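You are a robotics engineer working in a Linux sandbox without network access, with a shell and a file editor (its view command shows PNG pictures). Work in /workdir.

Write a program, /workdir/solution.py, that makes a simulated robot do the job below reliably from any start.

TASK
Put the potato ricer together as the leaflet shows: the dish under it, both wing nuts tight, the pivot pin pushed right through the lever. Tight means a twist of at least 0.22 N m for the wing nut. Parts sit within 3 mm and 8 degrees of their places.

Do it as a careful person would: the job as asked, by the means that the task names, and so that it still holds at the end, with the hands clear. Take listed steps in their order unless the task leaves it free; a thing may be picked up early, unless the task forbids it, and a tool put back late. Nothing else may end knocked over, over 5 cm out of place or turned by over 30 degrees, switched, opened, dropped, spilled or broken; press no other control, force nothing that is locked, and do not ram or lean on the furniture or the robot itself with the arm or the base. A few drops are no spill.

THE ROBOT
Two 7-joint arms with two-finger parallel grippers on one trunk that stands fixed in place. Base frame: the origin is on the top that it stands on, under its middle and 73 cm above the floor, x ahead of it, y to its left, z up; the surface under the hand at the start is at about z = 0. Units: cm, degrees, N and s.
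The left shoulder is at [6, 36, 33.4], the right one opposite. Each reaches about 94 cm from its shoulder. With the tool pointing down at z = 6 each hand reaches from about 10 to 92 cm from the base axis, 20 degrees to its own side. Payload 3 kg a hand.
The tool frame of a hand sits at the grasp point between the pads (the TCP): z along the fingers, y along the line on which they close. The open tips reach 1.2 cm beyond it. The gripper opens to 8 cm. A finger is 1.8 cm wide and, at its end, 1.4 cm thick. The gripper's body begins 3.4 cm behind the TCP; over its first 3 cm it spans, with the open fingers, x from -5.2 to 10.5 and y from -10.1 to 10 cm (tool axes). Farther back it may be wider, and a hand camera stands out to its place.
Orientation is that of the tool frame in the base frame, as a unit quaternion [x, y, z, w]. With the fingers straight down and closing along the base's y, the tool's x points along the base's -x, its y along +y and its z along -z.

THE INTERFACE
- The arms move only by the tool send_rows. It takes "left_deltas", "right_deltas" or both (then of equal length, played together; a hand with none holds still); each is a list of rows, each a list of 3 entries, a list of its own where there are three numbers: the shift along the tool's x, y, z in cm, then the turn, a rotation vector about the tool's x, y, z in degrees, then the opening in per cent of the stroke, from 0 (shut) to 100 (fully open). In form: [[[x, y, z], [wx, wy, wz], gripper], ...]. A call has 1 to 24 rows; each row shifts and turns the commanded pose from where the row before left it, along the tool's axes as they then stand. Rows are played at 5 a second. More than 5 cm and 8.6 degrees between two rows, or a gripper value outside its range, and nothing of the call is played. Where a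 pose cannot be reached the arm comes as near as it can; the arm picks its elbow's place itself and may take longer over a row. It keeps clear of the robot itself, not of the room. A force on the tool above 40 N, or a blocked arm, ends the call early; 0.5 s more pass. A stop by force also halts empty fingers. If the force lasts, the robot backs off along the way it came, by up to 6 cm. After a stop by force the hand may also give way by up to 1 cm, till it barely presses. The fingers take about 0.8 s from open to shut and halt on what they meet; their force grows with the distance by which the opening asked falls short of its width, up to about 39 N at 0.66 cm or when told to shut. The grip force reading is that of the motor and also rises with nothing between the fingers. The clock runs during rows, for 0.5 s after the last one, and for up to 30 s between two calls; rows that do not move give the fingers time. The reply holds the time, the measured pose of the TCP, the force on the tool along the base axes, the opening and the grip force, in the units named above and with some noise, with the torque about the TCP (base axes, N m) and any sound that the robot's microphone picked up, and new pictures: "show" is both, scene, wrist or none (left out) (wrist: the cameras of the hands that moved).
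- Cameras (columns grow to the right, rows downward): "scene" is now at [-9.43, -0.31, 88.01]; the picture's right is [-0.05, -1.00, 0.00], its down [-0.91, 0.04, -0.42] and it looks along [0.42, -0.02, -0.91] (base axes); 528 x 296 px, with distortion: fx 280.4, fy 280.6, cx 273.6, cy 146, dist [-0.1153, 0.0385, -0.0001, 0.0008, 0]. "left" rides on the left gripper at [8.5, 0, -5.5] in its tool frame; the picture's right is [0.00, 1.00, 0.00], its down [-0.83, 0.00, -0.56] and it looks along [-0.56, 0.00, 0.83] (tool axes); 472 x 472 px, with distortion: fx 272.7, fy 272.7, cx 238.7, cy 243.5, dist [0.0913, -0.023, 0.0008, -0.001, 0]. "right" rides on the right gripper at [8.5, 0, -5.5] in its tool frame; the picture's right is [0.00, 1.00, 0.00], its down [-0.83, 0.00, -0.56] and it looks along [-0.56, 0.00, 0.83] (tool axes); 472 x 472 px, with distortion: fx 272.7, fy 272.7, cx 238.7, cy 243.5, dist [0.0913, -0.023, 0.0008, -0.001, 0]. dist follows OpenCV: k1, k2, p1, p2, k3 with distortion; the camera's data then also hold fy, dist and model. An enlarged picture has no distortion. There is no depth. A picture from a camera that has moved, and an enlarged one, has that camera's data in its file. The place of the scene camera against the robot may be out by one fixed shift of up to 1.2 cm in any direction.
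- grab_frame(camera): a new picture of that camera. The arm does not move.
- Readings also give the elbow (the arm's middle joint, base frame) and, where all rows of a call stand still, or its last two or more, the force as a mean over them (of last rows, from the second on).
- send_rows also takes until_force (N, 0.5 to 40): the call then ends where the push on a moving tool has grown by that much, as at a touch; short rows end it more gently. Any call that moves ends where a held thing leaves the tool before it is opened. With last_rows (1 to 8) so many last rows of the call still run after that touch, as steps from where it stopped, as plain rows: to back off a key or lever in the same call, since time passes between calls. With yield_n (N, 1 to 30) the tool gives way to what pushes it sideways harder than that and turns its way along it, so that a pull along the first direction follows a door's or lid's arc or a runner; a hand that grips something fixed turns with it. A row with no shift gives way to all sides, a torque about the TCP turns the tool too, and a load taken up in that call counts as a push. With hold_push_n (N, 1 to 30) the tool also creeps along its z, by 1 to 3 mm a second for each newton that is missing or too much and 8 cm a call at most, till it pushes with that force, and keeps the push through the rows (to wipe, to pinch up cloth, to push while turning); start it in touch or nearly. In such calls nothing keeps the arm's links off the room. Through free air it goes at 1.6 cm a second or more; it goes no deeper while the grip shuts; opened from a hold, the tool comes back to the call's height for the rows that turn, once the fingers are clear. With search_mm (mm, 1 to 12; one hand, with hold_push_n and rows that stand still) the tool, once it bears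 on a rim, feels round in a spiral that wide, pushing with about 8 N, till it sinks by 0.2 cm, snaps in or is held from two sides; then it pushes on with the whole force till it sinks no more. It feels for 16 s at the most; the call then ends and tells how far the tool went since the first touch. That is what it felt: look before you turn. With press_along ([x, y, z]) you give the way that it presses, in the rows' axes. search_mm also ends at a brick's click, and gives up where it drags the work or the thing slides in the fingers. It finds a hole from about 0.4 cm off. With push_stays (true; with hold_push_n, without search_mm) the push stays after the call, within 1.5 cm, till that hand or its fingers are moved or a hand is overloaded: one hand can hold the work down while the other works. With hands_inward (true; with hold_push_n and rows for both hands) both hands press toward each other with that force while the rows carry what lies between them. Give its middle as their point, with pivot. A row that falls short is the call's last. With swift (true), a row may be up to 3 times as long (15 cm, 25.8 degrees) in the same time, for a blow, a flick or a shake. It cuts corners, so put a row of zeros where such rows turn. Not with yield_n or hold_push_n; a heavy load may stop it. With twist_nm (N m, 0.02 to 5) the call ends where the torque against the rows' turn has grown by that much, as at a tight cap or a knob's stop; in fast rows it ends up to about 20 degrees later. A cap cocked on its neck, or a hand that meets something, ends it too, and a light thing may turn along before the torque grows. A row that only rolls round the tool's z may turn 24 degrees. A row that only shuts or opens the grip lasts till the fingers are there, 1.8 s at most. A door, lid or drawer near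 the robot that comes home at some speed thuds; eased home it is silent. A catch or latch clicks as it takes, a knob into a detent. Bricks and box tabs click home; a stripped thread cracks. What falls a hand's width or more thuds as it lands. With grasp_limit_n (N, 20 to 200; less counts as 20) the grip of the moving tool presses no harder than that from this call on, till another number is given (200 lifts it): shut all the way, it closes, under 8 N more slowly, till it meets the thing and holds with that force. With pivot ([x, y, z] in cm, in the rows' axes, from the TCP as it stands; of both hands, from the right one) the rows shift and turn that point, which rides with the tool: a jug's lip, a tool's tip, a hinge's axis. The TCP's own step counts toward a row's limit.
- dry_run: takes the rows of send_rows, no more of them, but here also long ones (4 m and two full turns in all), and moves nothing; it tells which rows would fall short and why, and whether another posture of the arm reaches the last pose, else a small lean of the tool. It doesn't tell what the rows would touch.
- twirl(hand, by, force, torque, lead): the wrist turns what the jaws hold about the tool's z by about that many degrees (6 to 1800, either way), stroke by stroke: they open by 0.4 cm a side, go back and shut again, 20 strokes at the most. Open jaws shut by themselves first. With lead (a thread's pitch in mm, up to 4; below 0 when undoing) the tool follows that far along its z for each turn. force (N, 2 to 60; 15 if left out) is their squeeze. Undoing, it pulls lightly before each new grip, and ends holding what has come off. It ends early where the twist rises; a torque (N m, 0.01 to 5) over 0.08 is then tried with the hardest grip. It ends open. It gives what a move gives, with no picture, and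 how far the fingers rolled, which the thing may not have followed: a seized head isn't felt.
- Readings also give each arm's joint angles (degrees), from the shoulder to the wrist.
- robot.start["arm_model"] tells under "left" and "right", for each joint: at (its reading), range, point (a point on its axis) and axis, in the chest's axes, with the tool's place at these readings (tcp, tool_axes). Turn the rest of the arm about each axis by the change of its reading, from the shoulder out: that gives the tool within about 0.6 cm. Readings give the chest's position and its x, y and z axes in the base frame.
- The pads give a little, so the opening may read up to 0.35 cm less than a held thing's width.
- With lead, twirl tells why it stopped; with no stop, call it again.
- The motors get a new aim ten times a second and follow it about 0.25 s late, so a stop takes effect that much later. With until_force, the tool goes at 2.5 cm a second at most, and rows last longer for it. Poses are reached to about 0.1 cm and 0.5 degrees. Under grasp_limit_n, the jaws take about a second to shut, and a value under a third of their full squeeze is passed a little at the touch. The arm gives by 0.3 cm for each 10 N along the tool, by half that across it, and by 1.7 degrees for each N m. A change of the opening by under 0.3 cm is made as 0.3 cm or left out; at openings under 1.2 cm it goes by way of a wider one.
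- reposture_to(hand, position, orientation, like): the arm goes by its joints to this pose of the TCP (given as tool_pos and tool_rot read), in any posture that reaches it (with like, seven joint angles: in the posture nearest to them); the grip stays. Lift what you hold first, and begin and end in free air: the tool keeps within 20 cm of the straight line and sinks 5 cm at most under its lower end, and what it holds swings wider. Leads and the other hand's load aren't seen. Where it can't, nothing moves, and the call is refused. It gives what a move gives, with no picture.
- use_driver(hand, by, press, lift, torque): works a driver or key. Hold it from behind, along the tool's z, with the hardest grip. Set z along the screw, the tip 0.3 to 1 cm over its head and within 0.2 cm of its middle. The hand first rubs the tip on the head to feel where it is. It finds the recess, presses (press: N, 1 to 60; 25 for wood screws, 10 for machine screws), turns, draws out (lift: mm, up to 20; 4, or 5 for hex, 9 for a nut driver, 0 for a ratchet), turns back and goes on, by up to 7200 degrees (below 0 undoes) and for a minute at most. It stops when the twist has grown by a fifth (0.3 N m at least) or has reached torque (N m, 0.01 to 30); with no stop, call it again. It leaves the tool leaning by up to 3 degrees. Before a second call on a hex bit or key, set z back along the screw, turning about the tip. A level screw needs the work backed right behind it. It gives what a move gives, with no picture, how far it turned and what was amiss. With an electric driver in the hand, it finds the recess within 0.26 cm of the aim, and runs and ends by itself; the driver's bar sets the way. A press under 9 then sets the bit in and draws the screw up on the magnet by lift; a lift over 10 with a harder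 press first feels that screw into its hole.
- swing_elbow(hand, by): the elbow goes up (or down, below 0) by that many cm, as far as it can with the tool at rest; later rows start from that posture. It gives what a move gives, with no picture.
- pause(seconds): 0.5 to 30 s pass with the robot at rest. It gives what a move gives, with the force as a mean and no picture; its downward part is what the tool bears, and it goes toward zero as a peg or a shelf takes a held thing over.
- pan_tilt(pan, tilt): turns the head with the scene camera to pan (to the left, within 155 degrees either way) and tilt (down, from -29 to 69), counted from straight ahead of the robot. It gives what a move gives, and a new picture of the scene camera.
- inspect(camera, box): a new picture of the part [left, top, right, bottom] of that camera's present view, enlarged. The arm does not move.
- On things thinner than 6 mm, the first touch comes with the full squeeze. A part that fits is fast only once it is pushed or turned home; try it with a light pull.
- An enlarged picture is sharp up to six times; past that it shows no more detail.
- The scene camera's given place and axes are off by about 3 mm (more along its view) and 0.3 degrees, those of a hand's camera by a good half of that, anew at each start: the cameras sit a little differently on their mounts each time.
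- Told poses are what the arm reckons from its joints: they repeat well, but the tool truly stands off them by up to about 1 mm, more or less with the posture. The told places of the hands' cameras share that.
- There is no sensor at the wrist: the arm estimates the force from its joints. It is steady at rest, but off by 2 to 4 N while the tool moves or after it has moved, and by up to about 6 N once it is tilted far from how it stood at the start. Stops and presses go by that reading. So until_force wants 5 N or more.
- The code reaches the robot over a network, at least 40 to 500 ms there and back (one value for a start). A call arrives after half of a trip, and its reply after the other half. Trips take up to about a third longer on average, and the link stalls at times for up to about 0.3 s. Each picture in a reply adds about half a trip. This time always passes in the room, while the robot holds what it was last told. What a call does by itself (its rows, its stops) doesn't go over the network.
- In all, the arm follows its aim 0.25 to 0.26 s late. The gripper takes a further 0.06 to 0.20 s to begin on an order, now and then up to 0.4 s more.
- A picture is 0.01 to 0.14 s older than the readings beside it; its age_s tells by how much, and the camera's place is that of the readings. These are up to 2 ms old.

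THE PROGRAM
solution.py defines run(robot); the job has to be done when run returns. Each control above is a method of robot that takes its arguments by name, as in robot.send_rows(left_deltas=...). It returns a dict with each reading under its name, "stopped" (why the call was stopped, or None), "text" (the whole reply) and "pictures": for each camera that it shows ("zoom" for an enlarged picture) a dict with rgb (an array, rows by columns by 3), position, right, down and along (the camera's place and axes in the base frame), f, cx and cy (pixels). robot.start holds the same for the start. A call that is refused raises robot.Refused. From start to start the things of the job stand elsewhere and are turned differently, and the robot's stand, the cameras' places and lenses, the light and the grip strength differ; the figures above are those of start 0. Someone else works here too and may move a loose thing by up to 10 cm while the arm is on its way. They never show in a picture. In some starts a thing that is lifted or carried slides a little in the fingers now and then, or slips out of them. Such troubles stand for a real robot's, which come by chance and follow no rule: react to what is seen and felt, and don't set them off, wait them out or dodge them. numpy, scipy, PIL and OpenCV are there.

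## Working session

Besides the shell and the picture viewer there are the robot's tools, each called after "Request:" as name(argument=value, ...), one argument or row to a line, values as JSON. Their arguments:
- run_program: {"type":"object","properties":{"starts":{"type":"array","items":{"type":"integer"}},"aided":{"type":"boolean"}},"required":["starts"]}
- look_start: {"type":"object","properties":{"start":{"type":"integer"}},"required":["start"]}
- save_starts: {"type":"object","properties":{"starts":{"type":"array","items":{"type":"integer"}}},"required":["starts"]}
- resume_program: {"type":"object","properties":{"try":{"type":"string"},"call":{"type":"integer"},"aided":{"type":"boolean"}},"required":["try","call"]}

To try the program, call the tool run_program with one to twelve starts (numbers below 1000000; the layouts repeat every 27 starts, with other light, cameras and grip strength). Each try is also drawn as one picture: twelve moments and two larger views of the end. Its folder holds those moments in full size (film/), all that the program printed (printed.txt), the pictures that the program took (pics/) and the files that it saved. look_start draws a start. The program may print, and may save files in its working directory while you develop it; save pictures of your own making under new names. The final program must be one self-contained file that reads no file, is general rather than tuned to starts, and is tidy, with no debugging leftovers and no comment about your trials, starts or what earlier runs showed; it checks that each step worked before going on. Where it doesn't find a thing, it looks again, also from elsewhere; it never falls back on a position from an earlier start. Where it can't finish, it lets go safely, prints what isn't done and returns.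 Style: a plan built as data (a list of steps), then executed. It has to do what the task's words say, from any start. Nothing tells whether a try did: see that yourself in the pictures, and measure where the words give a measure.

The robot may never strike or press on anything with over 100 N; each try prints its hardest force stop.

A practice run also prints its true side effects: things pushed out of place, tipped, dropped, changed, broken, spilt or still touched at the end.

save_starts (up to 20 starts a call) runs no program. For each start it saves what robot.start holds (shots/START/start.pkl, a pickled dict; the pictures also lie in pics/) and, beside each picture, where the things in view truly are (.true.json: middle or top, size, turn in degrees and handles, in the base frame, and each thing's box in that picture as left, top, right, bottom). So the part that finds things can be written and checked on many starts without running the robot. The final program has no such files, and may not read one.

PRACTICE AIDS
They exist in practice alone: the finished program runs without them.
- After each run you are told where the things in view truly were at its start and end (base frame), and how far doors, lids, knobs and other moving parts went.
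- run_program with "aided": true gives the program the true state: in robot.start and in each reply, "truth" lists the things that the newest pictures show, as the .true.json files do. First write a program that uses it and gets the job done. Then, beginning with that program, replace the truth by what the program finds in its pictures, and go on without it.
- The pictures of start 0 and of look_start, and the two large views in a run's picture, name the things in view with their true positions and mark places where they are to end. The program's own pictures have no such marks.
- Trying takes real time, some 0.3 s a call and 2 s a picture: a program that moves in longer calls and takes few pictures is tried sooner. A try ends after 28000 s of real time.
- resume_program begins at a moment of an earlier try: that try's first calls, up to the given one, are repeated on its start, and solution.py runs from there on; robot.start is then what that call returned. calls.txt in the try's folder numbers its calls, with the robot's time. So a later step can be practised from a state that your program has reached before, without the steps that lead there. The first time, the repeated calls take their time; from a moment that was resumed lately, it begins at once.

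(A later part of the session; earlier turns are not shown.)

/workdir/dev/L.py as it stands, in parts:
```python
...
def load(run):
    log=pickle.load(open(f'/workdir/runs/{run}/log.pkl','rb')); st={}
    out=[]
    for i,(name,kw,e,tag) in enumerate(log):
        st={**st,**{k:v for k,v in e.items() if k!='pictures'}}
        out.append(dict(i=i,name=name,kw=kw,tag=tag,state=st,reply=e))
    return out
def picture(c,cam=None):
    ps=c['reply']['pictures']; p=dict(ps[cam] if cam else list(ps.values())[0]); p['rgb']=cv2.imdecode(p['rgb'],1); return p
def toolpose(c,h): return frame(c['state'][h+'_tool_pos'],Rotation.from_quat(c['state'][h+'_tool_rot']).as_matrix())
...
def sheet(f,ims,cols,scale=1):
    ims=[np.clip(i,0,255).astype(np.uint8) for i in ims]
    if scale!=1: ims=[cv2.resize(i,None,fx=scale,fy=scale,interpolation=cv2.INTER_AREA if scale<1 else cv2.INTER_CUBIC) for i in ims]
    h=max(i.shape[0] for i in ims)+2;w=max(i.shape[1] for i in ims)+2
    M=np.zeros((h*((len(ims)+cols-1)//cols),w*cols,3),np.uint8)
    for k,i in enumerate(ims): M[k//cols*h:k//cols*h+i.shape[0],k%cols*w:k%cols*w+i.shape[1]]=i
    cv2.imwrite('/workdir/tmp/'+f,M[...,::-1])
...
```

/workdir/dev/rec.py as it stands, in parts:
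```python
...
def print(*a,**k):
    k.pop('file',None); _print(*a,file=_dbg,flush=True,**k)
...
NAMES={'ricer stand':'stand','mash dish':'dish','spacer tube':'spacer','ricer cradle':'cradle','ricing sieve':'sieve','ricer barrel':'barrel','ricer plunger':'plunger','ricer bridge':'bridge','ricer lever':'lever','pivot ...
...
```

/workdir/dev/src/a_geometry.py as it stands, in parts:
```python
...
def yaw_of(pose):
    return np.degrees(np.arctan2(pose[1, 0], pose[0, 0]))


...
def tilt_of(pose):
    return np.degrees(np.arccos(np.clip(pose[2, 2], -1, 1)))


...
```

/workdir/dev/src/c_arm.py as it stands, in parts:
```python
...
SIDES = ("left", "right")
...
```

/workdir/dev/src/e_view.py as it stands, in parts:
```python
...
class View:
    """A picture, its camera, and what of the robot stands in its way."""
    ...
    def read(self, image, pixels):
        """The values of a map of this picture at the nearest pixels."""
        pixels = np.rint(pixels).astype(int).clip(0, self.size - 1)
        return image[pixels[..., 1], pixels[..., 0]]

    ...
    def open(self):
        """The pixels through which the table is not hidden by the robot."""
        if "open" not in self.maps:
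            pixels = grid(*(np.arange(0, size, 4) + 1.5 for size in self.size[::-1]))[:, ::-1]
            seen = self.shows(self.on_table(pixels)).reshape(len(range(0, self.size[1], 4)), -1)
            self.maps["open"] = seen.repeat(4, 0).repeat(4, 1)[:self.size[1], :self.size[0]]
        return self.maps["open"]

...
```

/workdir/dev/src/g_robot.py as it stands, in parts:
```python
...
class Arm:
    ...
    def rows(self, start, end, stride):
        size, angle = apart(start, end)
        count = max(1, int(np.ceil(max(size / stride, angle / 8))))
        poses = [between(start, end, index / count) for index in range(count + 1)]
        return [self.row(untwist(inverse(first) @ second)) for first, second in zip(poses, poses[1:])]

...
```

View /workdir/runs/022_start14/film.png

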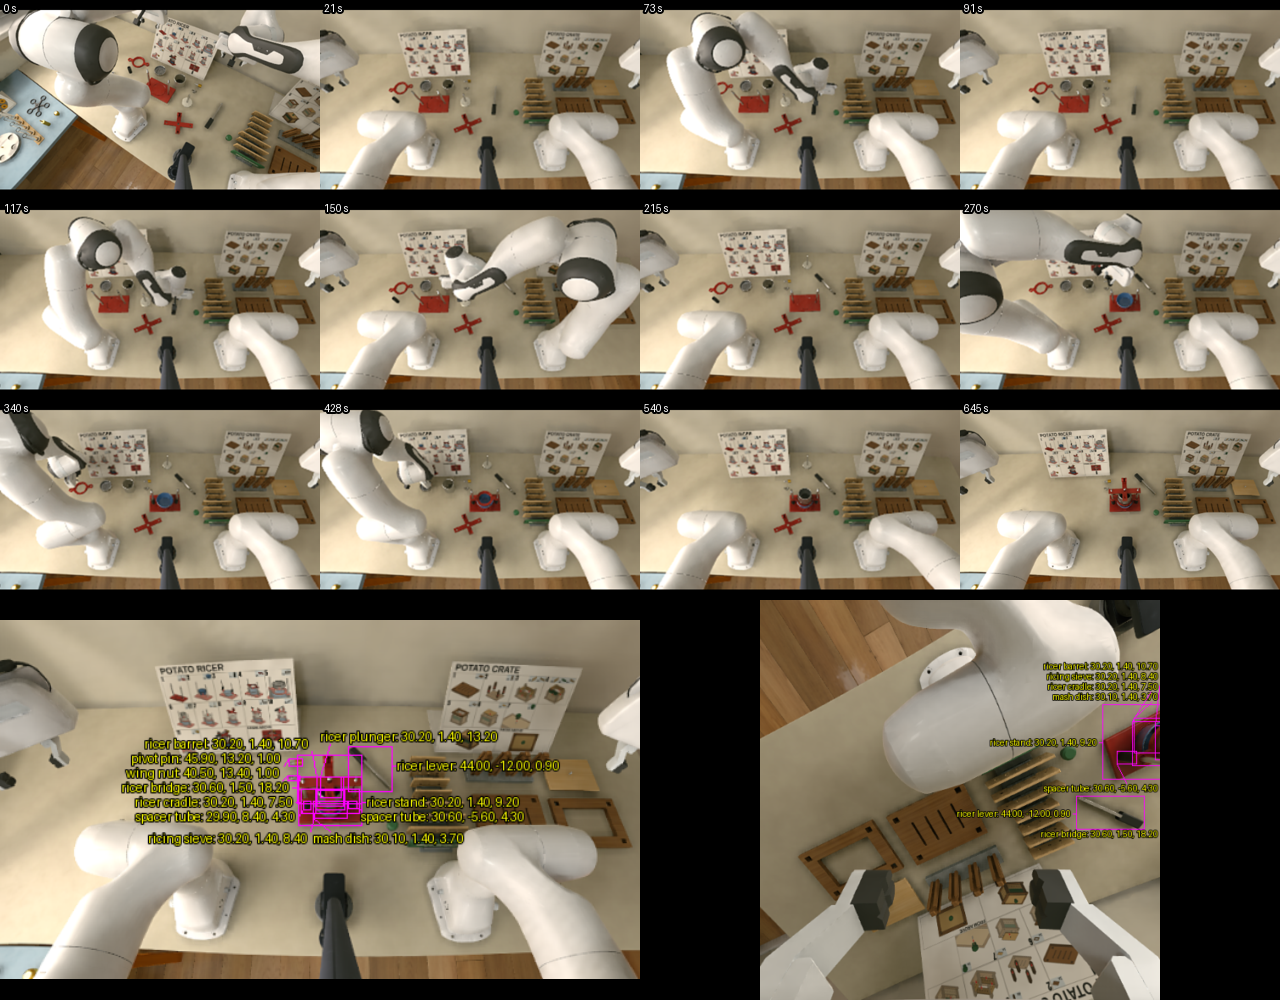

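```bash
cd /workdir && cut -c1-150 runs/022_start6/dbg.txt | uniq -c | sed 's/^ *1 //' | grep -v -e '^identify' -e '^guide' -e '^hold' | sed 's/the force on the tool changed by as much as was asked.*/touch/'
```

```text
== get ready 0.0 #0 cpu 0
mount left [ 0.04  0.1  -0.08] 0.18
mount right [-0.03  0.03 -0.04] 0.25
== find the parts 11.6 #8 cpu 1
== set the stand within reach 35.5 #43 cpu 29
site 6.7 [30.98 -0.4 ] 73 ['cradle']
plan cradle left 12.4 2.0
   located cradle 0.86 err [-0.02  0.02  0.  ] yaw -0.6 tilt 0.0/0 #47 cpu 34
grip cradle 1.37 35.6
   #51 send_rows stopped in row 4 (left hand): the held thing left the tool; the commanded pose is now the  
Trying again: the cradle slipped out of the left hand.
site 6.7 [30.98 -0.4 ] 73 ['cradle']
plan cradle right 12.2 2.0
   located cradle 0.85 err [0.04 0.08 0.  ] yaw 0.6 tilt 0.0/0 #83 cpu 41
grip cradle 1.35 35.9
   held cradle 0.30 err [0.28 0.07 3.26] yaw -7.8 tilt 6.1/15 #90 cpu 42
   #92 send_rows stopped in row 5 (right hand): touch
lower cradle [-0.    0.02  0.03] [0.5, 0.4, 1.2]
aside cradle [40. 20.]
site 2.7 [30.98 -0.4 ] 73 []
   located stand 0.77 err [ 0.08 -0.05  0.  ] yaw -0.3 tilt 0.0/0 #102 cpu 45
grip stand 0.74 36.6
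   located stand 0.72 err [ 0.07 -0.16  0.  ] yaw -0.1 tilt 0.0/0 #111 cpu 46
== put the dish in its ring 159.6 #111 cpu 46
plan dish left 19.1 0.0
   located dish 0.67 err [ 0.04 -0.05  0.  ]  tilt 0.0/0 #116 cpu 49
grip dish 0.51 36.2
   held dish 0.63 err [ 0.07 -0.05  0.19]  tilt 1.1/1 #124 cpu 50
   stand stand 0.49 err [-0.06  0.01  0.  ] yaw 0.3 tilt 0.0/0 #125 cpu 51
   #127 send_rows stopped in row 5 (left hand): touch
lower dish [ 0.05 -0.03  0.01] [1.5, -0.3, 0.5]
seat dish [ 0.01  0.04 -0.04  0.02 -0.2   0.01] 0.64
   seated dish 0.64 err [-0.06  0.01  0.  ]  tilt 0.0/0 #130 cpu 51
== slip on the first spacer 192.1 #130 cpu 51
plan spacer right 13.1 2.0
   located spacer 0.84 err [-0.01 -0.01  0.  ]  tilt 0.0/0 #137 cpu 54
grip spacer 2.32 36.2
   held spacer 0.52 err [-0.02 -0.04  0.24]  tilt 0.4/0 #144 cpu 55
   stand stand 0.68 err [ 0.   -0.05  0.  ] yaw 0.3 tilt 0.0/0 #145 cpu 56
lower spacer [-0.08  0.   -0.16] [-0.5, 1.6, 0.0]
seat spacer [-0.03  0.02  0.26 -0.09  0.08  0.  ] 0.49
   seated spacer 0.49 err [-0.04 -0.06  0.  ]  tilt 0.0/0 #151 cpu 56
== slip on the second spacer 230.2 #151 cpu 56
plan spacer right 17.9 8.0
   located spacer 0.90 err [0.02 0.06 0.  ]  tilt 0.0/0 #156 cpu 58
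grip spacer 2.26 36.3
   held spacer 0.30 err [-0.    0.04  0.24]  tilt 0.8/1 #163 cpu 60
   stand stand 0.72 err [-0.03 -0.01  0.  ] yaw 0.3 tilt 0.0/0 #164 cpu 60
lower spacer [ 0.01 -0.04 -0.19] [-6.7, 1.6, 1.6]
seat spacer [ 0.01 -0.07  0.25  0.   -0.06 -0.  ] 0.45
   seated spacer 0.45 err [-0.09 -0.    0.  ]  tilt 0.0/0 #170 cpu 60
== slide the cradle down the posts 265.0 #170 cpu 60
plan cradle right 11.7 0.0
   located cradle 0.84 err [-0.06  0.01  0.  ] yaw -0.1 tilt 0.0/0 #175 cpu 62
grip cradle 1.44 35.7
   held cradle 0.70 err [0.02 0.01 0.16] yaw 0.1 tilt 0.6/0 #182 cpu 63
   stand stand 0.68 err [-0.03 -0.04  0.  ] yaw 0.2 tilt 0.0/0 #183 cpu 63
   #185 send_rows stopped in row 21 (right hand): touch
lower cradle [ 0.02 -0.03  6.71] [-0.6, 1.1, -1.0]
   held cradle 0.75 err [-0.02  0.01  0.6 ] yaw 0.1 tilt 2.6/3 #187 cpu 64
   stand stand 0.65 err [-0.03 -0.09  0.  ] yaw 0.3 tilt 0.0/0 #188 cpu 64
   #191 send_rows stopped in row 12 (right hand): touch
lower cradle [-0.03 -0.01  2.34] [2.9, 4.9, -0.7]
   held cradle 0.63 err [ 0.05 -0.06  1.31] yaw 0.2 tilt 3.8/6 #193 cpu 64
   stand stand 0.70 err [ 0.06 -0.06  0.  ] yaw 0.3 tilt 0.0/0 #194 cpu 65
   #197 send_rows stopped in row 9 (right hand): touch
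lower cradle [0.09 0.07 3.23] [-0.8, -0.7, -0.8]
Trying again: the cradle does not go down to its seat.
   held cradle 0.70 err [-0.03 -0.05  0.19] yaw -0.1 tilt 0.9/2 #203 cpu 66
   stand stand 0.69 err [ 0.01 -0.07  0.  ] yaw 0.3 tilt 0.0/0 #204 cpu 66
   #207 send_rows stopped in row 18 (right hand): touch
lower cradle [-0.01  0.09  0.05] [0.5, 0.1, 1.2]
seat cradle [ 0.09  0.04  0.13 -0.28 -0.23 -0.05] 0.75
   seated cradle 0.75 err [ 0.01 -0.07  0.  ] yaw 0.3 tilt 0.0/0 #210 cpu 66
== put the sieve in the cradle 343.3 #210 cpu 66
plan sieve right 16.9 0.0
   located sieve 0.72 err [0.01 0.02 0.  ]  tilt 0.0/0 #215 cpu 70
grip sieve 0.3 36.0
   held sieve 0.77 err [0.05 0.05 0.14]  tilt 0.8/0 #222 cpu 71
   stand stand 0.60 err [0.05 0.02 0.  ] yaw 0.5 tilt 0.0/0 #223 cpu 71
   #225 send_rows stopped in row 6 (right hand): touch
lower sieve [ 0.06 -0.02  0.16] [-1.3, -0.7, -0.1]
seat sieve [-0.02  0.04  0.18 -0.49  0.29 -0.01] 0.82
   seated sieve 0.82 err [-0.05  0.02 -0.1 ]  tilt 0.0/0 #228 cpu 71
== put the barrel in the sieve 372.6 #228 cpu 71
plan barrel left 9.9 0.0
   located barrel 0.86 err [-0.04 -0.06  0.  ]  tilt 0.0/0 #235 cpu 76
grip barrel 0.36 36.4
   held barrel 0.75 err [ 0.09 -0.    0.15]  tilt 0.6/1 #243 cpu 77
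   stand stand 0.75 err [0.18 0.03 0.  ] yaw 0.5 tilt 0.0/0 #244 cpu 77
   #246 send_rows stopped in row 9 (left hand): touch
lower barrel [-0.01  0.01  0.14] [1.6, 1.1, 1.9]
seat barrel [ 0.02 -0.04  0.07  0.09  0.06 -0.  ] 0.77
   seated barrel 0.77 err [ 0.08  0.03 -0.1 ]  tilt 0.0/0 #249 cpu 77
== put the plunger in the barrel 411.1 #249 cpu 77
plan plunger right 11.8 2.0
   located plunger 0.85 err [ 0.03 -0.01  0.  ]  tilt 0.0/0 #255 cpu 81
grip plunger 1.16 35.7
   held plunger 0.75 err [ 0.08 -0.1   0.08]  tilt 0.6/0 #262 cpu 82
   stand stand 0.69 err [ 0.14 -0.04  0.  ] yaw 0.5 tilt 0.0/0 #263 cpu 83
   #265 send_rows stopped in row 24 (right hand): touch
lower plunger [-0.09  0.05  0.2 ] [0.2, 0.1, 0.5]
seat plunger [-0.03  0.1   0.18 -0.05  0.14  0.  ] 0.37
   seated plunger 0.37 err [ 0.14 -0.04 -0.1 ]  tilt 0.0/0 #268 cpu 83
== put the bridge on the posts 447.6 #268 cpu 83
plan bridge right 66.1 23.0
   located bridge 0.07 err [-2.96 -1.53  0.  ] yaw 0.3 tilt 0.0/0 #273 cpu 84
plan bridge left 24.5 7.0
   located bridge 0.74 err [ 0.06 -0.06  0.  ] yaw -0.1 tilt 0.0/0 #280 cpu 86
plan bridge left 17.7 5.0
   located bridge 0.77 err [ 0.05 -0.02  0.  ] yaw -0.1 tilt 0.0/0 #285 cpu 88
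grip bridge 2.56 36.1
   held bridge 0.61 err [ 0.12 -0.08 -0.02] yaw 0.1 tilt 0.3/0 #292 cpu 88
   stand stand 0.51 err [0.16 0.02 0.  ] yaw 0.5 tilt 0.0/0 #293 cpu 89
   #295 send_rows stopped in row 13 (left hand): touch
lower bridge [-0.06 -0.    0.01] [2.9, 0.7, -0.9]
seat bridge [ 0.06 -0.05  0.01 -0.23 -0.05 -0.18] 0.76
   seated bridge 0.76 err [0.08 0.   0.1 ] yaw 0.5 tilt 0.0/1 #298 cpu 89
== put on the first wing nut 499.6 #298 cpu 89
plan nut right 16.6 2.0
   located nut 0.68 err [-0.03  0.21  0.  ] yaw -0.0 tilt 0.0/0 #305 cpu 91
grip nut 1.81 36.5
   held nut 0.63 err [-0.02 -0.05  0.04] yaw -0.4 tilt 0.6/0 #312 cpu 92
   stand stand 0.37 err [0.2  0.12 0.  ] yaw 0.5 tilt 0.0/0 #313 cpu 92
   #315 send_rows stopped in row 5 (right hand): touch
lower nut [ 0.04 -0.06  0.86] [-0.8, -0.3, 0.8]
   held nut 0.60 err [ 0.05 -0.01  0.08] yaw -0.4 tilt 0.2/0 #317 cpu 93
   stand stand 0.38 err [0.2  0.12 0.  ] yaw 0.5 tilt 0.0/0 #318 cpu 93
   #320 send_rows stopped in row 5 (right hand): touch
lower nut [-0.02  0.01  0.78] [-0.2, -0.3, 0.4]
   held nut 0.60 err [-0.03 -0.06  0.26] yaw -0.4 tilt 3.0/4 #322 cpu 94
   stand stand 0.40 err [0.2  0.15 0.  ] yaw 0.5 tilt 0.0/0 #323 cpu 94
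   #325 send_rows stopped in row 5 (right hand): touch
lower nut [0.01 0.04 0.9 ] [-0.5, 0.9, 0.1]
Trying again: the nut does not go down to its seat.
   held nut 0.60 err [-0.04 -0.06  0.2 ] yaw -0.5 tilt 0.8/2 #331 cpu 95
   stand stand 0.43 err [ 0.08 -0.08  0.  ] yaw 0.5 tilt 0.0/0 #332 cpu 95
   #334 send_rows stopped in row 6 (right hand): touch
lower nut [-0.01  0.04  0.09] [1.4, 1.0, 1.2]
seat nut [ 0.04  0.05  0.14  0.06  1.26 -0.15] 0.73
   seated nut 0.73 err [ 0.01 -0.08 -0.05] yaw -0.5 tilt 0.0/0 #337 cpu 96
== tighten the first wing nut 554.7 #337 cpu 96
nut [ 0.04  0.11 -0.   -0.03  0.    0.24] [0.67 0.4  0.3  0.19 0.27 0.62]
   nut nut 0.67 err [-0.08  0.   -0.05] yaw -0.2 tilt 0.0/0 #342 cpu 102
grip nut 1.81 36.1
stroke 0 False [34.75  6.92 18.92] [-0.06, -0.11, 0.11] [-0.4, 0.1, 2.0] 1.81
stroke 1 False [34.85  6.93 18.81] [0.11, -0.17, 0.02] [1.8, -0.1, 1.4] 1.81
stroke 2 False [34.83  6.93 18.72] [0.12, -0.09, 0.07] [3.3, 1.0, -0.1] 1.81
stroke 3 False [34.88  6.93 18.65] [-0.05, -0.2, -0.01] [1.9, 4.5, -0.5] 1.81
stroke 4 False [34.85  6.94 18.54] [0.13, -0.03, 0.09] [1.1, -0.5, 2.3] 1.81
stroke 5 False [34.85  6.95 18.48] [0.0, -0.01, -0.07] [3.0, -0.6, 0.0] 1.81
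stroke 6 False [34.85  6.94 18.36] [-0.09, 0.01, -0.06] [2.9, 2.3, 0.6] 1.81
stroke 7 False [34.86  6.93 18.28] [-0.04, -0.09, -0.02] [3.5, 4.1, -0.2] 1.81
stroke 8 False [34.88  6.96 18.22] [-0.01, -0.14, 0.05] [1.4, 1.8, 1.1] 1.81
stroke 9 False [34.87  6.94 18.12] [-0.05, -0.03, 0.11] [3.8, 3.2, -1.5] 1.81
stroke 10 False [34.82  6.86 18.04] [0.01, -0.08, 0.05] [0.7, -1.6, 2.0] 0.0
   #388 send_rows stopped in row 5 (right hand): the force on the tool passed its limit at 40 N (the reading 
stroke 11 False [34.41  5.66 18.41] [-0.02, -0.03, 0.05] [0.6, 0.5, -0.3] 0.0
   #392 send_rows stopped in row 4 (right hand): the force on the tool passed its limit at 40 N (the reading 
   #394 send_rows  right hand out of reach, approached as far as the arm can: row 3 (row 3: the arm would meet the robot's body; short by 0.0 cm and 1
stroke 12 False [34.58  5.47 18.5 ] [0.23, -0.19, -0.02] [-0.1, -0.4, -0.5] 0.0
   #396 send_rows stopped in row 5 (right hand): the force on the tool passed its limit at 40 N (the reading 
stroke 13 False [34.89  5.02 18.56] [0.03, -0.19, 0.1] [-0.3, 0.3, 0.3] 0.0
stroke 14 False [34.91  5.02 18.57] [-0.06, -0.15, -0.03] [-0.2, 0.5, 0.6] 0.0
stroke 15 False [34.93  5.   18.52] [0.1, -0.33, 0.06] [-0.7, 0.3, 0.5] 0.0
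stroke 16 False [34.89  5.01 18.34] [0.0, -0.11, 0.02] [0.3, 0.6, -0.5] 0.0
stroke 17 False [34.89  5.02 18.29] [-0.1, -0.1, 0.03] [0.9, 1.2, -0.9] 0.0
   #416 send_rows stopped in row 5 (right hand): the force on the tool passed its limit at 40 N (the reading 
stroke 18 False [34.97  4.98 18.24] [0.09, -0.07, 0.02] [0.7, -0.5, 0.9] 0.0
stroke 19 False [34.99  5.01 18.15] [0.07, -0.17, 0.07] [0.6, 0.2, -0.1] 0.0
stroke 20 False [34.97  4.98 18.1 ] [0.11, 0.01, 0.05] [0.5, -0.4, 0.8] 0.0
   #428 send_rows stopped in row 4 (right hand): the force on the tool passed its limit at 40 N (the reading 
   #430 send_rows  right hand out of reach, approached as far as the arm can: row 8 (row 8: the arm would meet the robot's body; short by 0.0 cm and 8
stroke 21 False [35.26  4.88 18.1 ] [-0.02, -0.23, -0.07] [0.7, 0.4, 0.2] 0.0
   #433 send_rows stopped in row 1 (right hand): the force on the tool passed its limit at 40 N (the reading 
stroke 22 False [34.97  4.71 18.22] [0.16, 0.08, -0.04] [4.7, -8.1, -0.3] 1.69
stroke 23 False [34.51  4.76 18.13] [0.18, -0.09, -0.01] [-6.7, -10.6, 1.6] 1.69
Trying again: the wing nut does not get tight.
   #442 REFUSED send_rows 104.62500000000001 is not a number from 0 to 100
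nut [ -0.2   -0.11   0.14   0.01  -0.   103.36] [0.1  0.1  0.07 0.12 0.11 0.08]
   nut nut 0.12 err [0.16 1.98 0.89] yaw 5.1 tilt 0.0/0 #448 cpu 108
grip nut 0.74 36.5
Trying again: the fingers did not close properly on the nut.
   #453 REFUSED send_rows 104.62500000000001 is not a number from 0 to 100
nut [-0.33  0.36 -0.8   0.01  0.02 10.38] [0.12 0.12 0.07 0.11 0.06 0.07]
   nut nut 0.12 err [0.45 1.58 0.08] yaw 16.5 tilt 0.0/0 #459 cpu 115
grip nut 1.69 36.4
   #463 send_rows stopped in row 7 (right hand): the torque grew by the amount asked; the commanded pose is  
stroke 0 True [34.79  6.33 18.17] [0.12, -0.13, 0.21] [1.4, 0.6, -0.1] 1.73
   #465 send_rows stopped in row 7 (right hand): the torque grew by the amount asked; the commanded pose is  
top up True [0.24, -0.09, 0.26] 1.73
free [0.07, -0.21, 0.16]
nut [ 0.13 -0.34  0.11  0.07 -0.1  62.69] [0.17 0.16 0.6  0.21 0.2  0.14]
   nut nut 0.60 err [-0.   -0.09  0.19] yaw 0.2 tilt 0.0/0 #471 cpu 120
== put on the second wing nut 810.5 #471 cpu 120
plan nut right 9.1 2.0
   located nut 0.31 err [0.01 0.13 0.  ] yaw 25.9 tilt 0.0/0 #477 cpu 122
plan nut right 8.7 2.0
   located nut 0.59 err [0.04 0.04 0.  ] yaw 0.1 tilt 0.0/0 #482 cpu 124
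plan nut right 8.4 2.0
   located nut 0.32 err [0.06 0.03 0.  ] yaw 27.1 tilt 0.0/0 #487 cpu 126
plan nut right 8.5 2.0
   located nut 0.59 err [-0.02  0.12  0.  ] yaw 0.2 tilt 0.0/0 #492 cpu 127
Trying again: found no way to take the nut.
   #493 REFUSED send_rows 104.62500000000001 is not a number from 0 to 100
plan nut right 8.2 2.0
   located nut 0.31 err [0.02 0.1  0.  ] yaw 26.7 tilt 0.0/0 #499 cpu 129
plan nut right 8.7 2.0
   located nut 0.61 err [0.02 0.05 0.  ] yaw 0.1 tilt 0.0/0 #504 cpu 131
plan nut right 8.4 2.0
   located nut 0.64 err [0.01 0.1  0.  ] yaw -0.1 tilt 0.0/0 #509 cpu 132
grip nut 1.81 36.6
   held nut 0.54 err [ 0.07 -0.01  0.11] yaw -0.2 tilt 0.3/0 #516 cpu 134
   stand stand 0.15 err [-0.47  0.74  0.  ] yaw -10.5 tilt 0.0/0 #517 cpu 134
   #519 send_rows stopped in row 5 (right hand): touch
lower nut [0.01 0.08 0.61] [-0.6, 0.8, 0.8]
   held nut 0.61 err [-0.05 -0.11  0.29] yaw 0.5 tilt 4.4/1 #521 cpu 135
   stand stand 0.24 err [-0.24  1.33  0.  ] yaw -10.5 tilt 0.0/0 #522 cpu 135
   #524 send_rows stopped in row 5 (right hand): touch
lower nut [0.04 0.04 0.6 ] [0.3, -0.2, 0.8]
   held nut 0.61 err [ 0.07 -0.02  0.29] yaw 0.3 tilt 3.7/4 #526 cpu 136
   stand stand 0.11 err [-0.38  0.72  0.  ] yaw -10.5 tilt 0.0/0 #527 cpu 136
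   #529 send_rows stopped in row 6 (right hand): touch
lower nut [-0.03  0.06  0.66] [0.6, -0.9, 1.7]
Trying again: the nut does not go down to its seat.
   #531 REFUSED send_rows 104.62500000000001 is not a number from 0 to 100
   held nut 0.56 err [-0.06 -0.07  0.18] yaw 0.2 tilt 1.1/0 #535 cpu 137
   stand stand 0.11 err [-0.43  0.66  0.  ] yaw -10.5 tilt 0.0/0 #536 cpu 137
   #538 send_rows stopped in row 6 (right hand): touch
lower nut [0.09 0.06 0.68] [0.7, 0.2, 2.1]
   held nut 0.60 err [-0.01 -0.    0.23] yaw -0.2 tilt 1.5/1 #540 cpu 138
   stand stand 0.19 err [-0.35  0.98  0.  ] yaw -10.5 tilt 0.0/0 #541 cpu 138
   #543 send_rows stopped in row 6 (right hand): touch
lower nut [0.03 0.04 0.57] [0.6, 1.4, 0.0]
   held nut 0.58 err [ 0.01 -0.02  0.21] yaw 0.2 tilt 0.8/1 #545 cpu 139
   stand stand 0.14 err [-0.15  1.51  0.  ] yaw -10.5 tilt 0.0/0 #546 cpu 140
   #548 send_rows stopped in row 6 (right hand): touch
lower nut [-0.03  0.05  0.43] [1.8, 2.1, 2.4]
Trying again: the nut does not go down to its seat.
   #550 REFUSED send_rows 104.62500000000001 is not a number from 0 to 100
   held nut 0.60 err [ 0.06 -0.11  0.13] yaw -0.3 tilt 1.2/0 #554 cpu 141
   stand stand 0.14 err [-0.3   0.96  0.  ] yaw -10.5 tilt 0.0/0 #555 cpu 141
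   #557 send_rows stopped in row 5 (right hand): touch
lower nut [ 0.06 -0.01  0.6 ] [0.2, 0.7, 1.6]
   held nut 0.57 err [ 0.03 -0.09  0.22] yaw -0.3 tilt 1.6/1 #559 cpu 142
   stand stand 0.14 err [-0.36  0.69  0.  ] yaw -10.5 tilt 0.0/0 #560 cpu 142
   #562 send_rows stopped in row 5 (right hand): touch
lower nut [0.03 0.06 0.64] [-0.4, 0.8, 1.4]
   held nut 0.58 err [ 0.06 -0.1   0.22] yaw 0.1 tilt 0.1/1 #564 cpu 143
   stand stand 0.12 err [-0.34  0.76  0.  ] yaw -10.5 tilt 0.0/0 #565 cpu 143
   #567 send_rows stopped in row 6 (right hand): touch
lower nut [0.09 0.09 0.61] [-0.6, 0.2, 1.7]
Trying again: the nut does not go down to its seat.
   #569 REFUSED send_rows 104.62500000000001 is not a number from 0 to 100
   held nut 0.61 err [ 0.03 -0.02  0.19] yaw -0.4 tilt 1.1/1 #573 cpu 144
   stand stand 0.16 err [-0.36  0.77  0.  ] yaw -10.5 tilt 0.0/0 #574 cpu 144
   #576 send_rows stopped in row 5 (right hand): touch
lower nut [0.02 0.03 0.64] [-0.6, -0.5, 1.3]
   held nut 0.57 err [ 0.01 -0.06  0.27] yaw -0.4 tilt 0.8/1 #578 cpu 145
   stand stand 0.11 err [-0.18  1.29  0.  ] yaw -10.5 tilt 0.0/0 #579 cpu 145
   #581 send_rows stopped in row 6 (right hand): touch
lower nut [0.06 0.07 0.51] [0.8, 0.9, 1.0]
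   held nut 0.60 err [-0.01 -0.07  0.26] yaw -0.6 tilt 1.9/0 #583 cpu 147
   stand stand 0.16 err [-0.32  0.96  0.  ] yaw -10.5 tilt 0.0/0 #584 cpu 147
   #586 send_rows stopped in row 6 (right hand): touch
lower nut [0.06 0.13 0.58] [0.8, 0.2, -0.4]
   held nut 0.60 err [-0.01 -0.01  0.09] yaw -0.3 tilt 0.6/2 #591 cpu 148
   #593 send_rows stopped in row 5 (right hand): touch
lower nut [ 0.07 -0.05  0.07] [0.7, -0.1, 0.5]
aside nut [ 40. -22.]
Stopped because the nut does not go down to its seat. Not done: put on the second wing nut; tighten the second wing nut; lay the lever in the bridge; 
```

```bash
cd /workdir && cat > dev/calls.py <<'EOF'
"""python3 dev/calls.py run first last [side] [thing]"""
exec(open('/workdir/dev/L.py').read())
log=load(sys.argv[1]); a,b=int(sys.argv[2]),int(sys.argv[3])
for c in log[a:b+1]:
    kw=c['kw']; h=kw.get('hand') or kw.get('camera') or next((s for s in SIDES if s+'_deltas' in kw),None)
    if h not in SIDES: print(c['i'],c['name']); continue
    s=c['state']; T=toolpose(c,h); rows=kw.get(h+'_deltas',[])
    tr=[ (t['centre'],t['yaw'],t['tilt']) for t in c['reply'].get('truth') or [] if len(sys.argv)>4 and NAMES.get(t['name'])==sys.argv[4]]
    print(c['i'],c['name'][:4],h[0],'t%.1f'%s['time'],len(rows),np.round(np.sum([r[0]+r[1] for r in rows],0),2) if rows else '',round(rows[-1][2]*.08,1) if rows else '',{k:v for k,v in kw.items() if k in('twist_nm','until_force','search_mm')} or '','->',T[:3,3],'yaw %.0f tilt %.1f'%(yaw_of(T),180-tilt_of(T)),'w',s[h+'_gripper_width'],s[h+'_finger_force'],'F',s[h+'_wrist_force'],'M',s[h+'_moment'],(c['reply'].get('stopped') or '')[:40],tr or '')
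EOF
python3 dev/calls.py 022_start6 376 392 nut | cut -c1-230; python3 - <<'EOF'
exec(open('/workdir/dev/L.py').read())
log=load('022_start6'); print(log[384]['reply']['text']); print(log[388]['reply']['text'][:900])
EOF
```

```text
376 send r t633.4 8 [   0.    0.    0.    0.    0. -180.] 4.8  -> [34.7   6.86 18.31] yaw 11 tilt 0.3 w 4.81 0.1 F [0.5, 0.1, -0.8] M [0.09, -0.18, -0.04]  [([34.8, 6.9, 18.1], 8.0, 0), ([48.2, -49.9, 1.0], -76.0, 0)]
377 send r t635.2 1 [0. 0. 0. 0. 0. 0.] 0.0  -> [34.69  6.91 18.31] yaw 11 tilt 0.3 w 1.81 36.0 F [0.4, 2.5, -0.7] M [0.13, -0.09, 0.04]  [([34.8, 6.9, 18.1], 8.0, 0), ([48.2, -49.9, 1.0], -76.0, 0)]
378 send r t637.6 8 [  0.     0.     0.06   0.     0.   179.79] 0.0 {'twist_nm': 0.3} -> [34.88  6.96 18.22] yaw -169 tilt 0.2 w 1.81 36.2 F [1.4, 1.8, 1.1] M [-0.01, -0.14, 0.05]  [([34.8, 6.9, 18.0], -173.0, 0), ([48.2, -49.9, 1
379 send r t638.9 1 [0. 0. 0. 0. 0. 0.] 4.8  -> [34.72  6.9  18.21] yaw -169 tilt 0.2 w 4.81 0.0 F [-0.2, -0.1, 1.0] M [0.07, -0.17, 0.04]  [([34.8, 6.9, 18.0], -173.0, 0), ([48.2, -49.9, 1.0], -76.0, 0)]
380 send r t641.2 8 [   0.    0.    0.    0.    0. -180.] 4.8  -> [34.76  6.87 18.17] yaw 11 tilt 0.5 w 4.81 0.0 F [-0.3, 0.1, -0.1] M [0.04, -0.17, 0.03]  [([34.8, 6.9, 18.0], -173.0, 0), ([48.2, -49.9, 1.0], -76.0, 0)]
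381 send r t642.5 1 [0. 0. 0. 0. 0. 0.] 0.0  -> [34.71  6.91 18.18] yaw 11 tilt 0.5 w 1.81 35.8 F [0.3, -0.4, -0.3] M [0.09, -0.11, -0.01]  [([34.8, 6.9, 18.0], -173.0, 0), ([48.2, -49.9, 1.0], -76.0, 0)]
382 send r t645.0 9 [  0.     0.     0.06   0.     0.   180.13] 0.0 {'twist_nm': 0.3} -> [34.87  6.94 18.12] yaw -169 tilt 0.3 w 1.81 36.1 F [3.8, 3.2, -1.5] M [-0.05, -0.03, 0.11]  [([34.8, 6.9, 18.0], 6.0, 0), ([48.2, -49.9, 1.0
383 send r t646.7 1 [0. 0. 0. 0. 0. 0.] 4.8  -> [34.87  6.95 18.11] yaw -170 tilt 0.3 w 4.81 0.0 F [0.5, -0.6, -1.5] M [0.05, -0.04, 0.13]  [([34.8, 6.9, 18.0], 6.0, 0), ([48.2, -49.9, 1.0], -76.0, 0)]
384 send r t649.0 8 [   0.    0.    0.    0.    0. -180.] 4.8  -> [34.38  6.81 18.1 ] yaw 11 tilt 0.8 w 4.85 1.0 F [-9.1, -5.5, 3.5] M [0.0, -0.01, -0.34]  [([38.4, 5.6, 18.6], 7.0, 12), ([48.2, -49.9, 1.0], -76.0, 0)]
385 send r t650.3 1 [0. 0. 0. 0. 0. 0.] 0.0  -> [34.45  6.83 18.05] yaw 11 tilt 0.3 w 0.0 27.5 F [-9.3, -3.3, 0.4] M [0.08, -0.28, -0.13]  [([37.3, 6.0, 18.5], -1.0, 8), ([48.2, -49.9, 1.0], -76.0, 0)]
386 send r t653.6 9 [  0.     0.     0.06   0.     0.   180.01] 0.0 {'twist_nm': 0.3} -> [34.82  6.86 18.04] yaw -169 tilt 0.1 w 0.0 28.1 F [0.7, -1.6, 2.0] M [0.01, -0.08, 0.05]  [([37.4, 6.6, 18.0], 47.0, 0), ([48.2, -49.9, 1.0]
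387 send r t655.0 1 [0. 0. 0. 0. 0. 0.] 4.8  -> [34.7   6.88 18.05] yaw -169 tilt 0.1 w 4.85 0.0 F [-0.2, 0.1, 0.3] M [0.02, -0.12, 0.07]  [([37.4, 6.6, 18.0], 47.0, 0), ([48.2, -49.9, 1.0], -76.0, 0)]
388 send r t657.6 8 [   0.    0.    0.    0.    0. -180.] 4.8  -> [34.38  5.5  18.22] yaw -94 tilt 1.3 w 4.77 0.1 F [-4.2, -8.6, -2.1] M [0.11, 0.1, -0.22] stopped in row 5 (right hand): the force [([37.7, 7.0, 18.0], 20.0, 0), ([
389 send r t659.0 1 [0. 0. 0. 0. 0. 0.] 0.0  -> [34.42  5.7  18.36] yaw -94 tilt 0.8 w 0.0 27.3 F [0.6, -0.5, -0.8] M [0.02, -0.11, -0.04]  [([37.7, 7.0, 18.0], 9.0, 0), ([48.2, -49.9, 1.0], -76.0, 0)]
390 send r t663.0 9 [  0.     0.     0.06   0.     0.   180.01] 0.0 {'twist_nm': 0.3} -> [34.41  5.66 18.41] yaw 86 tilt 0.6 w 0.0 27.7 F [0.6, 0.5, -0.3] M [-0.02, -0.03, 0.05]  [([37.7, 7.0, 18.0], 9.0, 0), ([48.2, -49.9, 1.0], 
391 send r t664.3 1 [0. 0. 0. 0. 0. 0.] 4.8  -> [34.32  5.85 18.37] yaw 86 tilt 0.8 w 4.86 1.5 F [-2.4, 6.0, 3.2] M [-0.05, -0.09, -0.12]  [([38.0, 7.4, 18.0], 16.0, 0), ([48.2, -49.9, 1.0], -76.0, 0)]
392 send r t665.6 8 [   0.    0.    0.    0.    0. -180.] 4.8  -> [34.67  5.35 18.61] yaw 122 tilt 1.6 w 4.83 0.0 F [-0.4, -2.2, 2.7] M [-0.06, -0.33, -0.07] stopped in row 4 (right hand): the force [([36.9, 8.7, 18.0], 49.0, 0), 
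time: 649.0
left_tool_pos: [11.65, 43.23, 53.89]
left_tool_rot: [-0.225, 0.964, -0.048, -0.134]
left_wrist_force: [-0.2, -1.0, -0.5]
left_moment: [0.23, -0.15, 0.17]
left_gripper_width: 6.37
left_finger_force: 0.0
left_joint angles: [0.1, -71.3, -13.3, 132.6, -5.9, 132.5, 20.2]
left_elbow: [-21.41, 37.99, 51.1]
right_tool_pos: [34.38, 6.81, 18.1]
right_tool_rot: [0.995, 0.099, -0.002, 0.007]
right_wrist_force: [-9.1, -5.5, 3.5]
right_moment: [0.0, -0.01, -0.34]
right_gripper_width: 4.85
right_finger_force: 1.0
right_joint angles: [19.0, 9.5, 37.3, 133.4, -9.5, 40.1, -128.0]
right_elbow: [15.41, -27.49, 63.5]
right joints allow a turn about the tool's z of: [250.0, -110.0]
chest position: [0.0, -0.01, 33.4]
chest axes: [[1.0, 0.0, 0.0001], [0.0, 1.0, 0.0], [-0.0001, 0.0, 1.0]]
head pan, tilt: [0.0, 64.1]
time: 657.6
left_tool_pos: [11.65, 43.23, 53.89]
left_tool_rot: [-0.225, 0.964, -0.048, -0.134]
left_wrist_force: [0.1, -0.8, -0.8]
left_moment: [0.2, -0.14, 0.17]
left_gripper_width: 6.37
left_finger_force: 0.2
left_joint angles: [0.1, -71.3, -13.3, 132.6, -5.9, 132.5, 20.2]
left_elbow: [-21.39, 37.9, 51.11]
right_tool_pos: [34.38, 5.5, 18.22]
right_tool_rot: [-0.683, 0.73, -0.007, -0.009]
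right_wrist_force: [-4.2, -8.6, -2.1]
right_moment: [0.11, 0.1, -0.22]
right_gripper_width: 4.77
right_finger_force: 0.1
right_joint angles: [28.2, 6.8, 27.4, 135.4, -5.7, 39.9, -26.2]
right_elbow: [13.91, -27.48, 63.91]
right joints allow a turn about the tool's z of: [140.0, -220.0]
chest position: [0.0, -0.01, 33.4]
chest axes: [[1.0, 0.0, 0.0], [0.0, 1.0, 0.0], [0.0, 0.0, 1.0]]
head pan, tilt: [0.0, 64.1]
stops so far: 1, the hardest at 40 N
stopped in row 5 (right hand): the force on the tool pas
```

```bash
cd /workdir && python3 dev/calls.py 022_start14 192 195 cradle | cut -c1-250; python3 dev/calls.py 022_start14 284 286 plunger | cut -c1-250;  python3 dev/calls.py 022_start6 50 52 cradle | cut -c1-250; python3 dev/calls.py 022_start6 85 93 cradle | cut -c1-250; echo; python3 dev/calls.py 022_start6 184 198 cradle | cut -c1-250;  python3 - <<'EOF'
exec(open('/workdir/dev/L.py').read())
ims=[]
for run,i in (('022_start14',356),('022_start14',357),('022_start6',313),('022_start6',332),('022_start6',476),('022_start6',477),('022_start6',187),('022_start6',90)):
    c=load(run)[i]; ims.append(255*(View(picture(c)).rgb/255)**.7)
sheet('m1.png',ims,4,.75)
EOF
```

```text
192 send l t343.4 11 [ 0.01 -0.07  5.42  0.11 -0.23  0.31] 3.2 {'until_force': 10} -> [44.69 59.65  1.38] yaw 103 tilt 0.3 w 3.18 0.0 F [0.1, 0.8, 0.5] M [-0.07, 0.07, -0.02]  [([40.8, 58.7, 0.5], -77.0, 0)]
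193 send l t344.9 1 [0. 0. 0. 0. 0. 0.] 0.0  -> [44.67 59.65  1.38] yaw 103 tilt 0.3 w 1.47 27.9 F [0.4, 0.0, 0.6] M [0.01, 0.12, -0.01]  [([40.7, 58.7, 0.5], -77.0, 0)]
194 send l t347.2 9 [ -0.09  -0.11 -23.62   0.     0.     0.  ] 0.0  -> [44.6  59.59 20.58] yaw 103 tilt 0.1 w 0.0 21.9 F [0.6, 1.1, 1.7] M [-0.12, 0.16, 0.02] stopped in row 8 (left hand): the held t [([40.1, 58.6, 0.5], -78.0, 0)]
195 send l t348.5 1 [0. 0. 0. 0. 0. 0.] 2.0  -> [44.59 59.59 20.59] yaw 103 tilt 0.3 w 1.99 0.0 F [0.7, 0.6, 2.0] M [-0.05, 0.17, 0.03]  [([40.1, 58.6, 0.5], -78.0, 0)]
284 send l t501.8 1 [0. 0. 0. 0. 0. 0.] 0.0  -> [59.9  -0.03 10.03] yaw 141 tilt 0.1 w 1.15 28.3 F [1.3, -0.2, 1.4] M [0.03, 0.21, 0.02]  [([59.9, 0.0, 5.5], -119.0, 0)]
285 send l t503.5 6 [  0.03  -0.01 -14.97   0.     0.     0.  ] 0.0  -> [59.83  0.01 19.92] yaw 141 tilt 0.1 w 0.0 21.5 F [-1.1, -0.4, -0.4] M [0.04, -0.01, -0.01] stopped in row 5 (left hand): the held t [([60.0, -0.1, 5.5], -117.0, 0)]
286 send l t504.9 1 [0. 0. 0. 0. 0. 0.] 2.0  -> [59.83  0.01 19.9 ] yaw 141 tilt 0.1 w 1.99 0.0 F [0.5, -0.9, 0.3] M [0.08, 0.16, 0.0]  [([60.0, -0.1, 5.5], -117.0, 0)]
50 send l t74.6 1 [0. 0. 0. 0. 0. 0.] 0.0  -> [33.84 -2.32  1.53] yaw 112 tilt 15.3 w 1.37 35.6 F [-0.3, 0.8, 3.0] M [-0.04, -0.12, 0.26]  [([37.6, -0.8, 0.5], -68.0, 0)]
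51 send l t76.0 9 [  6.2   -0.01 -22.63   0.     0.     0.  ] 0.0  -> [33.87 -2.26  8.45] yaw 112 tilt 14.8 w 0.0 27.1 F [0.8, -1.3, 0.8] M [0.16, 0.05, 0.24] stopped in row 4 (left hand): the held t [([38.7, -1.2, 0.5], -74.0, 0)]
52 send l t77.0 1 [0. 0. 0. 0. 0. 0.] 2.0  -> [33.86 -2.28  8.43] yaw 112 tilt 15.0 w 1.99 0.0 F [0.7, -1.7, 1.6] M [0.18, 0.03, 0.25]  [([38.7, -1.2, 0.5], -74.0, 0)]
85 send r t111.3 12 [-1.42  0.03  5.34  0.13  0.15 -0.15] 3.2 {'until_force': 10} -> [34.86 -2.28  1.58] yaw -74 tilt 14.9 w 3.19 0.1 F [0.1, 1.7, 1.0] M [0.04, -0.09, 0.04]  [([38.7, -1.2, 0.5], -74.0, 0)]
86 send r t112.4 1 [0. 0. 0. 0. 0. 0.] 0.0  -> [34.84 -2.3   1.61] yaw -74 tilt 15.0 w 1.35 35.9 F [-0.6, 0.9, 1.7] M [-0.02, -0.34, -0.04]  [([38.7, -1.0, 0.5], -72.0, 0)]
87 send r t114.9 9 [  6.07  -0.26 -22.59   0.     0.     0.  ] 0.0  -> [34.98 -2.22 24.97] yaw -74 tilt 15.2 w 0.55 36.6 F [0.7, -0.7, -1.0] M [0.13, -0.05, -0.2]  [([38.8, -0.3, 22.3], -65.0, 15)]
88 repo r t116.7 0    -> [38.38 16.23 24.91] yaw -23 tilt 15.3 w 0.55 35.7 F [0.8, 1.0, -0.6] M [-0.01, -0.04, 0.04]  [([39.2, 20.4, 22.2], -14.0, 15)]
89 send r t118.6 6 [-4.96 -0.   18.71  0.13 -0.26 -0.04] 0.0  -> [38.38 16.27  5.6 ] yaw -22 tilt 14.8 w 0.55 36.0 F [1.5, 1.4, -1.0] M [-0.08, -0.01, 0.02]  [([39.2, 20.4, 2.9], -14.0, 15)]
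90 insp r t118.6 0    -> [38.38 16.27  5.6 ] yaw -22 tilt 14.8 w 0.55 36.0 F [1.5, 1.4, -1.0] M [-0.08, -0.01, 0.02]  [([39.2, 20.4, 2.9], -14.0, 15)]
91 send r t120.9 3 [-0.37  0.25  2.51 -0.18  6.12  0.69] 0.0  -> [38.68 15.94  3.14] yaw -23 tilt 20.9 w 0.57 35.9 F [1.0, 0.1, -0.2] M [-0.01, 0.01, 0.06]  [([39.9, 20.1, 1.0], -14.0, 6)]
92 send r t122.9 5 [-0.45  0.06  1.11 -0.07  0.08 -0.19] 0.0 {'until_force': 7.0} -> [38.63 15.92  2.22] yaw -23 tilt 21.1 w 0.59 35.8 F [0.5, 0.4, 1.2] M [0.13, -0.08, -0.06] stopped in row 5 (right hand): the force [([39.8, 20.2, 0.5], -13.0, 0)]
93 send r t124.2 1 [0. 0. 0. 0. 0. 0.] 3.2  -> [38.62 15.87  2.22] yaw -23 tilt 21.1 w 3.17 0.0 F [1.4, -0.2, 1.2] M [0.16, 0.11, -0.05]  [([39.7, 20.1, 0.5], -13.0, 0)]

184 send r t289.1 2 [ 0.1  -0.06  1.97  0.15  0.54 -1.07] 0.0  -> [28.59  1.62 20.02] yaw -109 tilt 0.8 w 1.44 36.5 F [-0.7, -0.9, -1.1] M [0.2, -0.17, 0.03]  [([32.4, 0.3, 19.2], 70.0, 1)]
185 send r t293.9 24 [-0.03 -0.01  6.77 -0.07 -0.33 -0.08] 0.0 {'until_force': 7.0} -> [28.65  1.56 14.92] yaw -108 tilt 0.5 w 1.44 36.0 F [-0.6, 1.1, -1.0] M [0.04, -0.09, 0.02] stopped in row 21 (right hand): the forc [([32.5, 0.2, 14.0], 70.0, 3)]
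186 send r t296.2 8 [ 0.04 -0.04 -7.06  0.    0.    0.  ] 0.0  -> [28.63  1.4  21.92] yaw -108 tilt 0.5 w 1.44 36.2 F [0.8, -0.4, -1.8] M [0.07, 0.01, -0.04]  [([32.5, 0.1, 21.0], 70.0, 3)]
187 insp r t296.2 0    -> [28.63  1.4  21.92] yaw -108 tilt 0.5 w 1.44 36.2 F [0.8, -0.4, -1.8] M [0.07, 0.01, -0.04]  [([32.5, 0.1, 21.0], 70.0, 3)]
188 insp r t296.2 0    -> [28.63  1.4  21.92] yaw -108 tilt 0.5 w 1.44 36.2 F [0.8, -0.4, -1.8] M [0.07, 0.01, -0.04]  [([32.5, 0.1, 21.0], 70.0, 3)]
189 send r t298.6 2 [-0.16  0.08  1.86  0.74  2.52 -0.12] 0.0  -> [28.62  1.62 20.06] yaw -108 tilt 2.8 w 1.44 36.2 F [-0.3, 0.5, -1.2] M [0.0, -0.11, 0.04]  [([32.5, 0.3, 19.2], 70.0, 1)]
190 send r t304.1 24 [-0.26  0.11  6.75  0.13  0.23 -0.12] 0.0 {'until_force': 7.0} -> [28.55  1.53 13.5 ] yaw -108 tilt 3.1 w 1.44 36.0 F [3.5, 4.1, 0.3] M [0.07, -0.12, 0.15]  [([32.4, 0.2, 12.7], 70.0, 0)]
191 send r t307.2 18 [-0.27  0.1   5.28  0.    0.    0.  ] 0.0 {'until_force': 7.0} -> [28.58  1.53 10.6 ] yaw -108 tilt 2.9 w 1.44 35.4 F [2.9, 4.9, -0.7] M [-0.07, -0.17, 0.1] stopped in row 12 (right hand): the forc [([32.4, 0.2, 9.7], 71.0, 1)]
192 send r t310.3 12 [  0.51  -0.24 -11.31   0.     0.     0.  ] 0.0  -> [28.46  1.49 21.86] yaw -108 tilt 3.3 w 1.43 35.8 F [-0.1, -0.4, -1.3] M [0.21, -0.1, -0.01]  [([32.3, 0.2, 20.7], 70.0, 6)]
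193 insp r t310.3 0    -> [28.46  1.49 21.86] yaw -108 tilt 3.3 w 1.43 35.8 F [-0.1, -0.4, -1.3] M [0.21, -0.1, -0.01]  [([32.3, 0.2, 20.7], 70.0, 6)]
194 insp r t310.3 0    -> [28.46  1.49 21.86] yaw -108 tilt 3.3 w 1.43 35.8 F [-0.1, -0.4, -1.3] M [0.21, -0.1, -0.01]  [([32.3, 0.2, 20.7], 70.0, 6)]
195 send r t312.7 2 [-0.1  -0.01  1.77  0.95 -3.73 -0.01] 0.0  -> [28.51  1.46 20.11] yaw -108 tilt 2.2 w 1.43 35.6 F [1.6, -0.9, -0.4] M [0.23, 0.04, 0.1]  [([32.4, 0.2, 19.0], 70.0, 3)]
196 send r t318.2 24 [ 0.03  0.27  6.78  0.37  0.38 -0.25] 0.0 {'until_force': 7.0} -> [28.59  1.57 13.37] yaw -108 tilt 2.5 w 1.43 36.0 F [-1.1, -0.6, -0.2] M [0.09, 0.05, 0.14]  [([32.5, 0.3, 12.4], 70.0, 2)]
197 send r t320.6 18 [0.06 0.21 5.29 0.   0.   0.  ] 0.0 {'until_force': 7.0} -> [28.61  1.57 11.51] yaw -108 tilt 2.5 w 1.43 36.4 F [-0.8, -0.7, -0.8] M [0.02, -0.16, -0.02] stopped in row 9 (right hand): the force [([32.5, 0.3, 10.6], 70.0, 1)]
198 send r t323.5 11 [ -0.08  -0.45 -10.34   0.     0.     0.  ] 0.0  -> [28.66  1.62 21.84] yaw -108 tilt 2.6 w 1.43 36.3 F [0.0, 0.2, -1.4] M [0.03, -0.05, -0.04]  [([32.5, 0.4, 20.9], 70.0, 1)]
```

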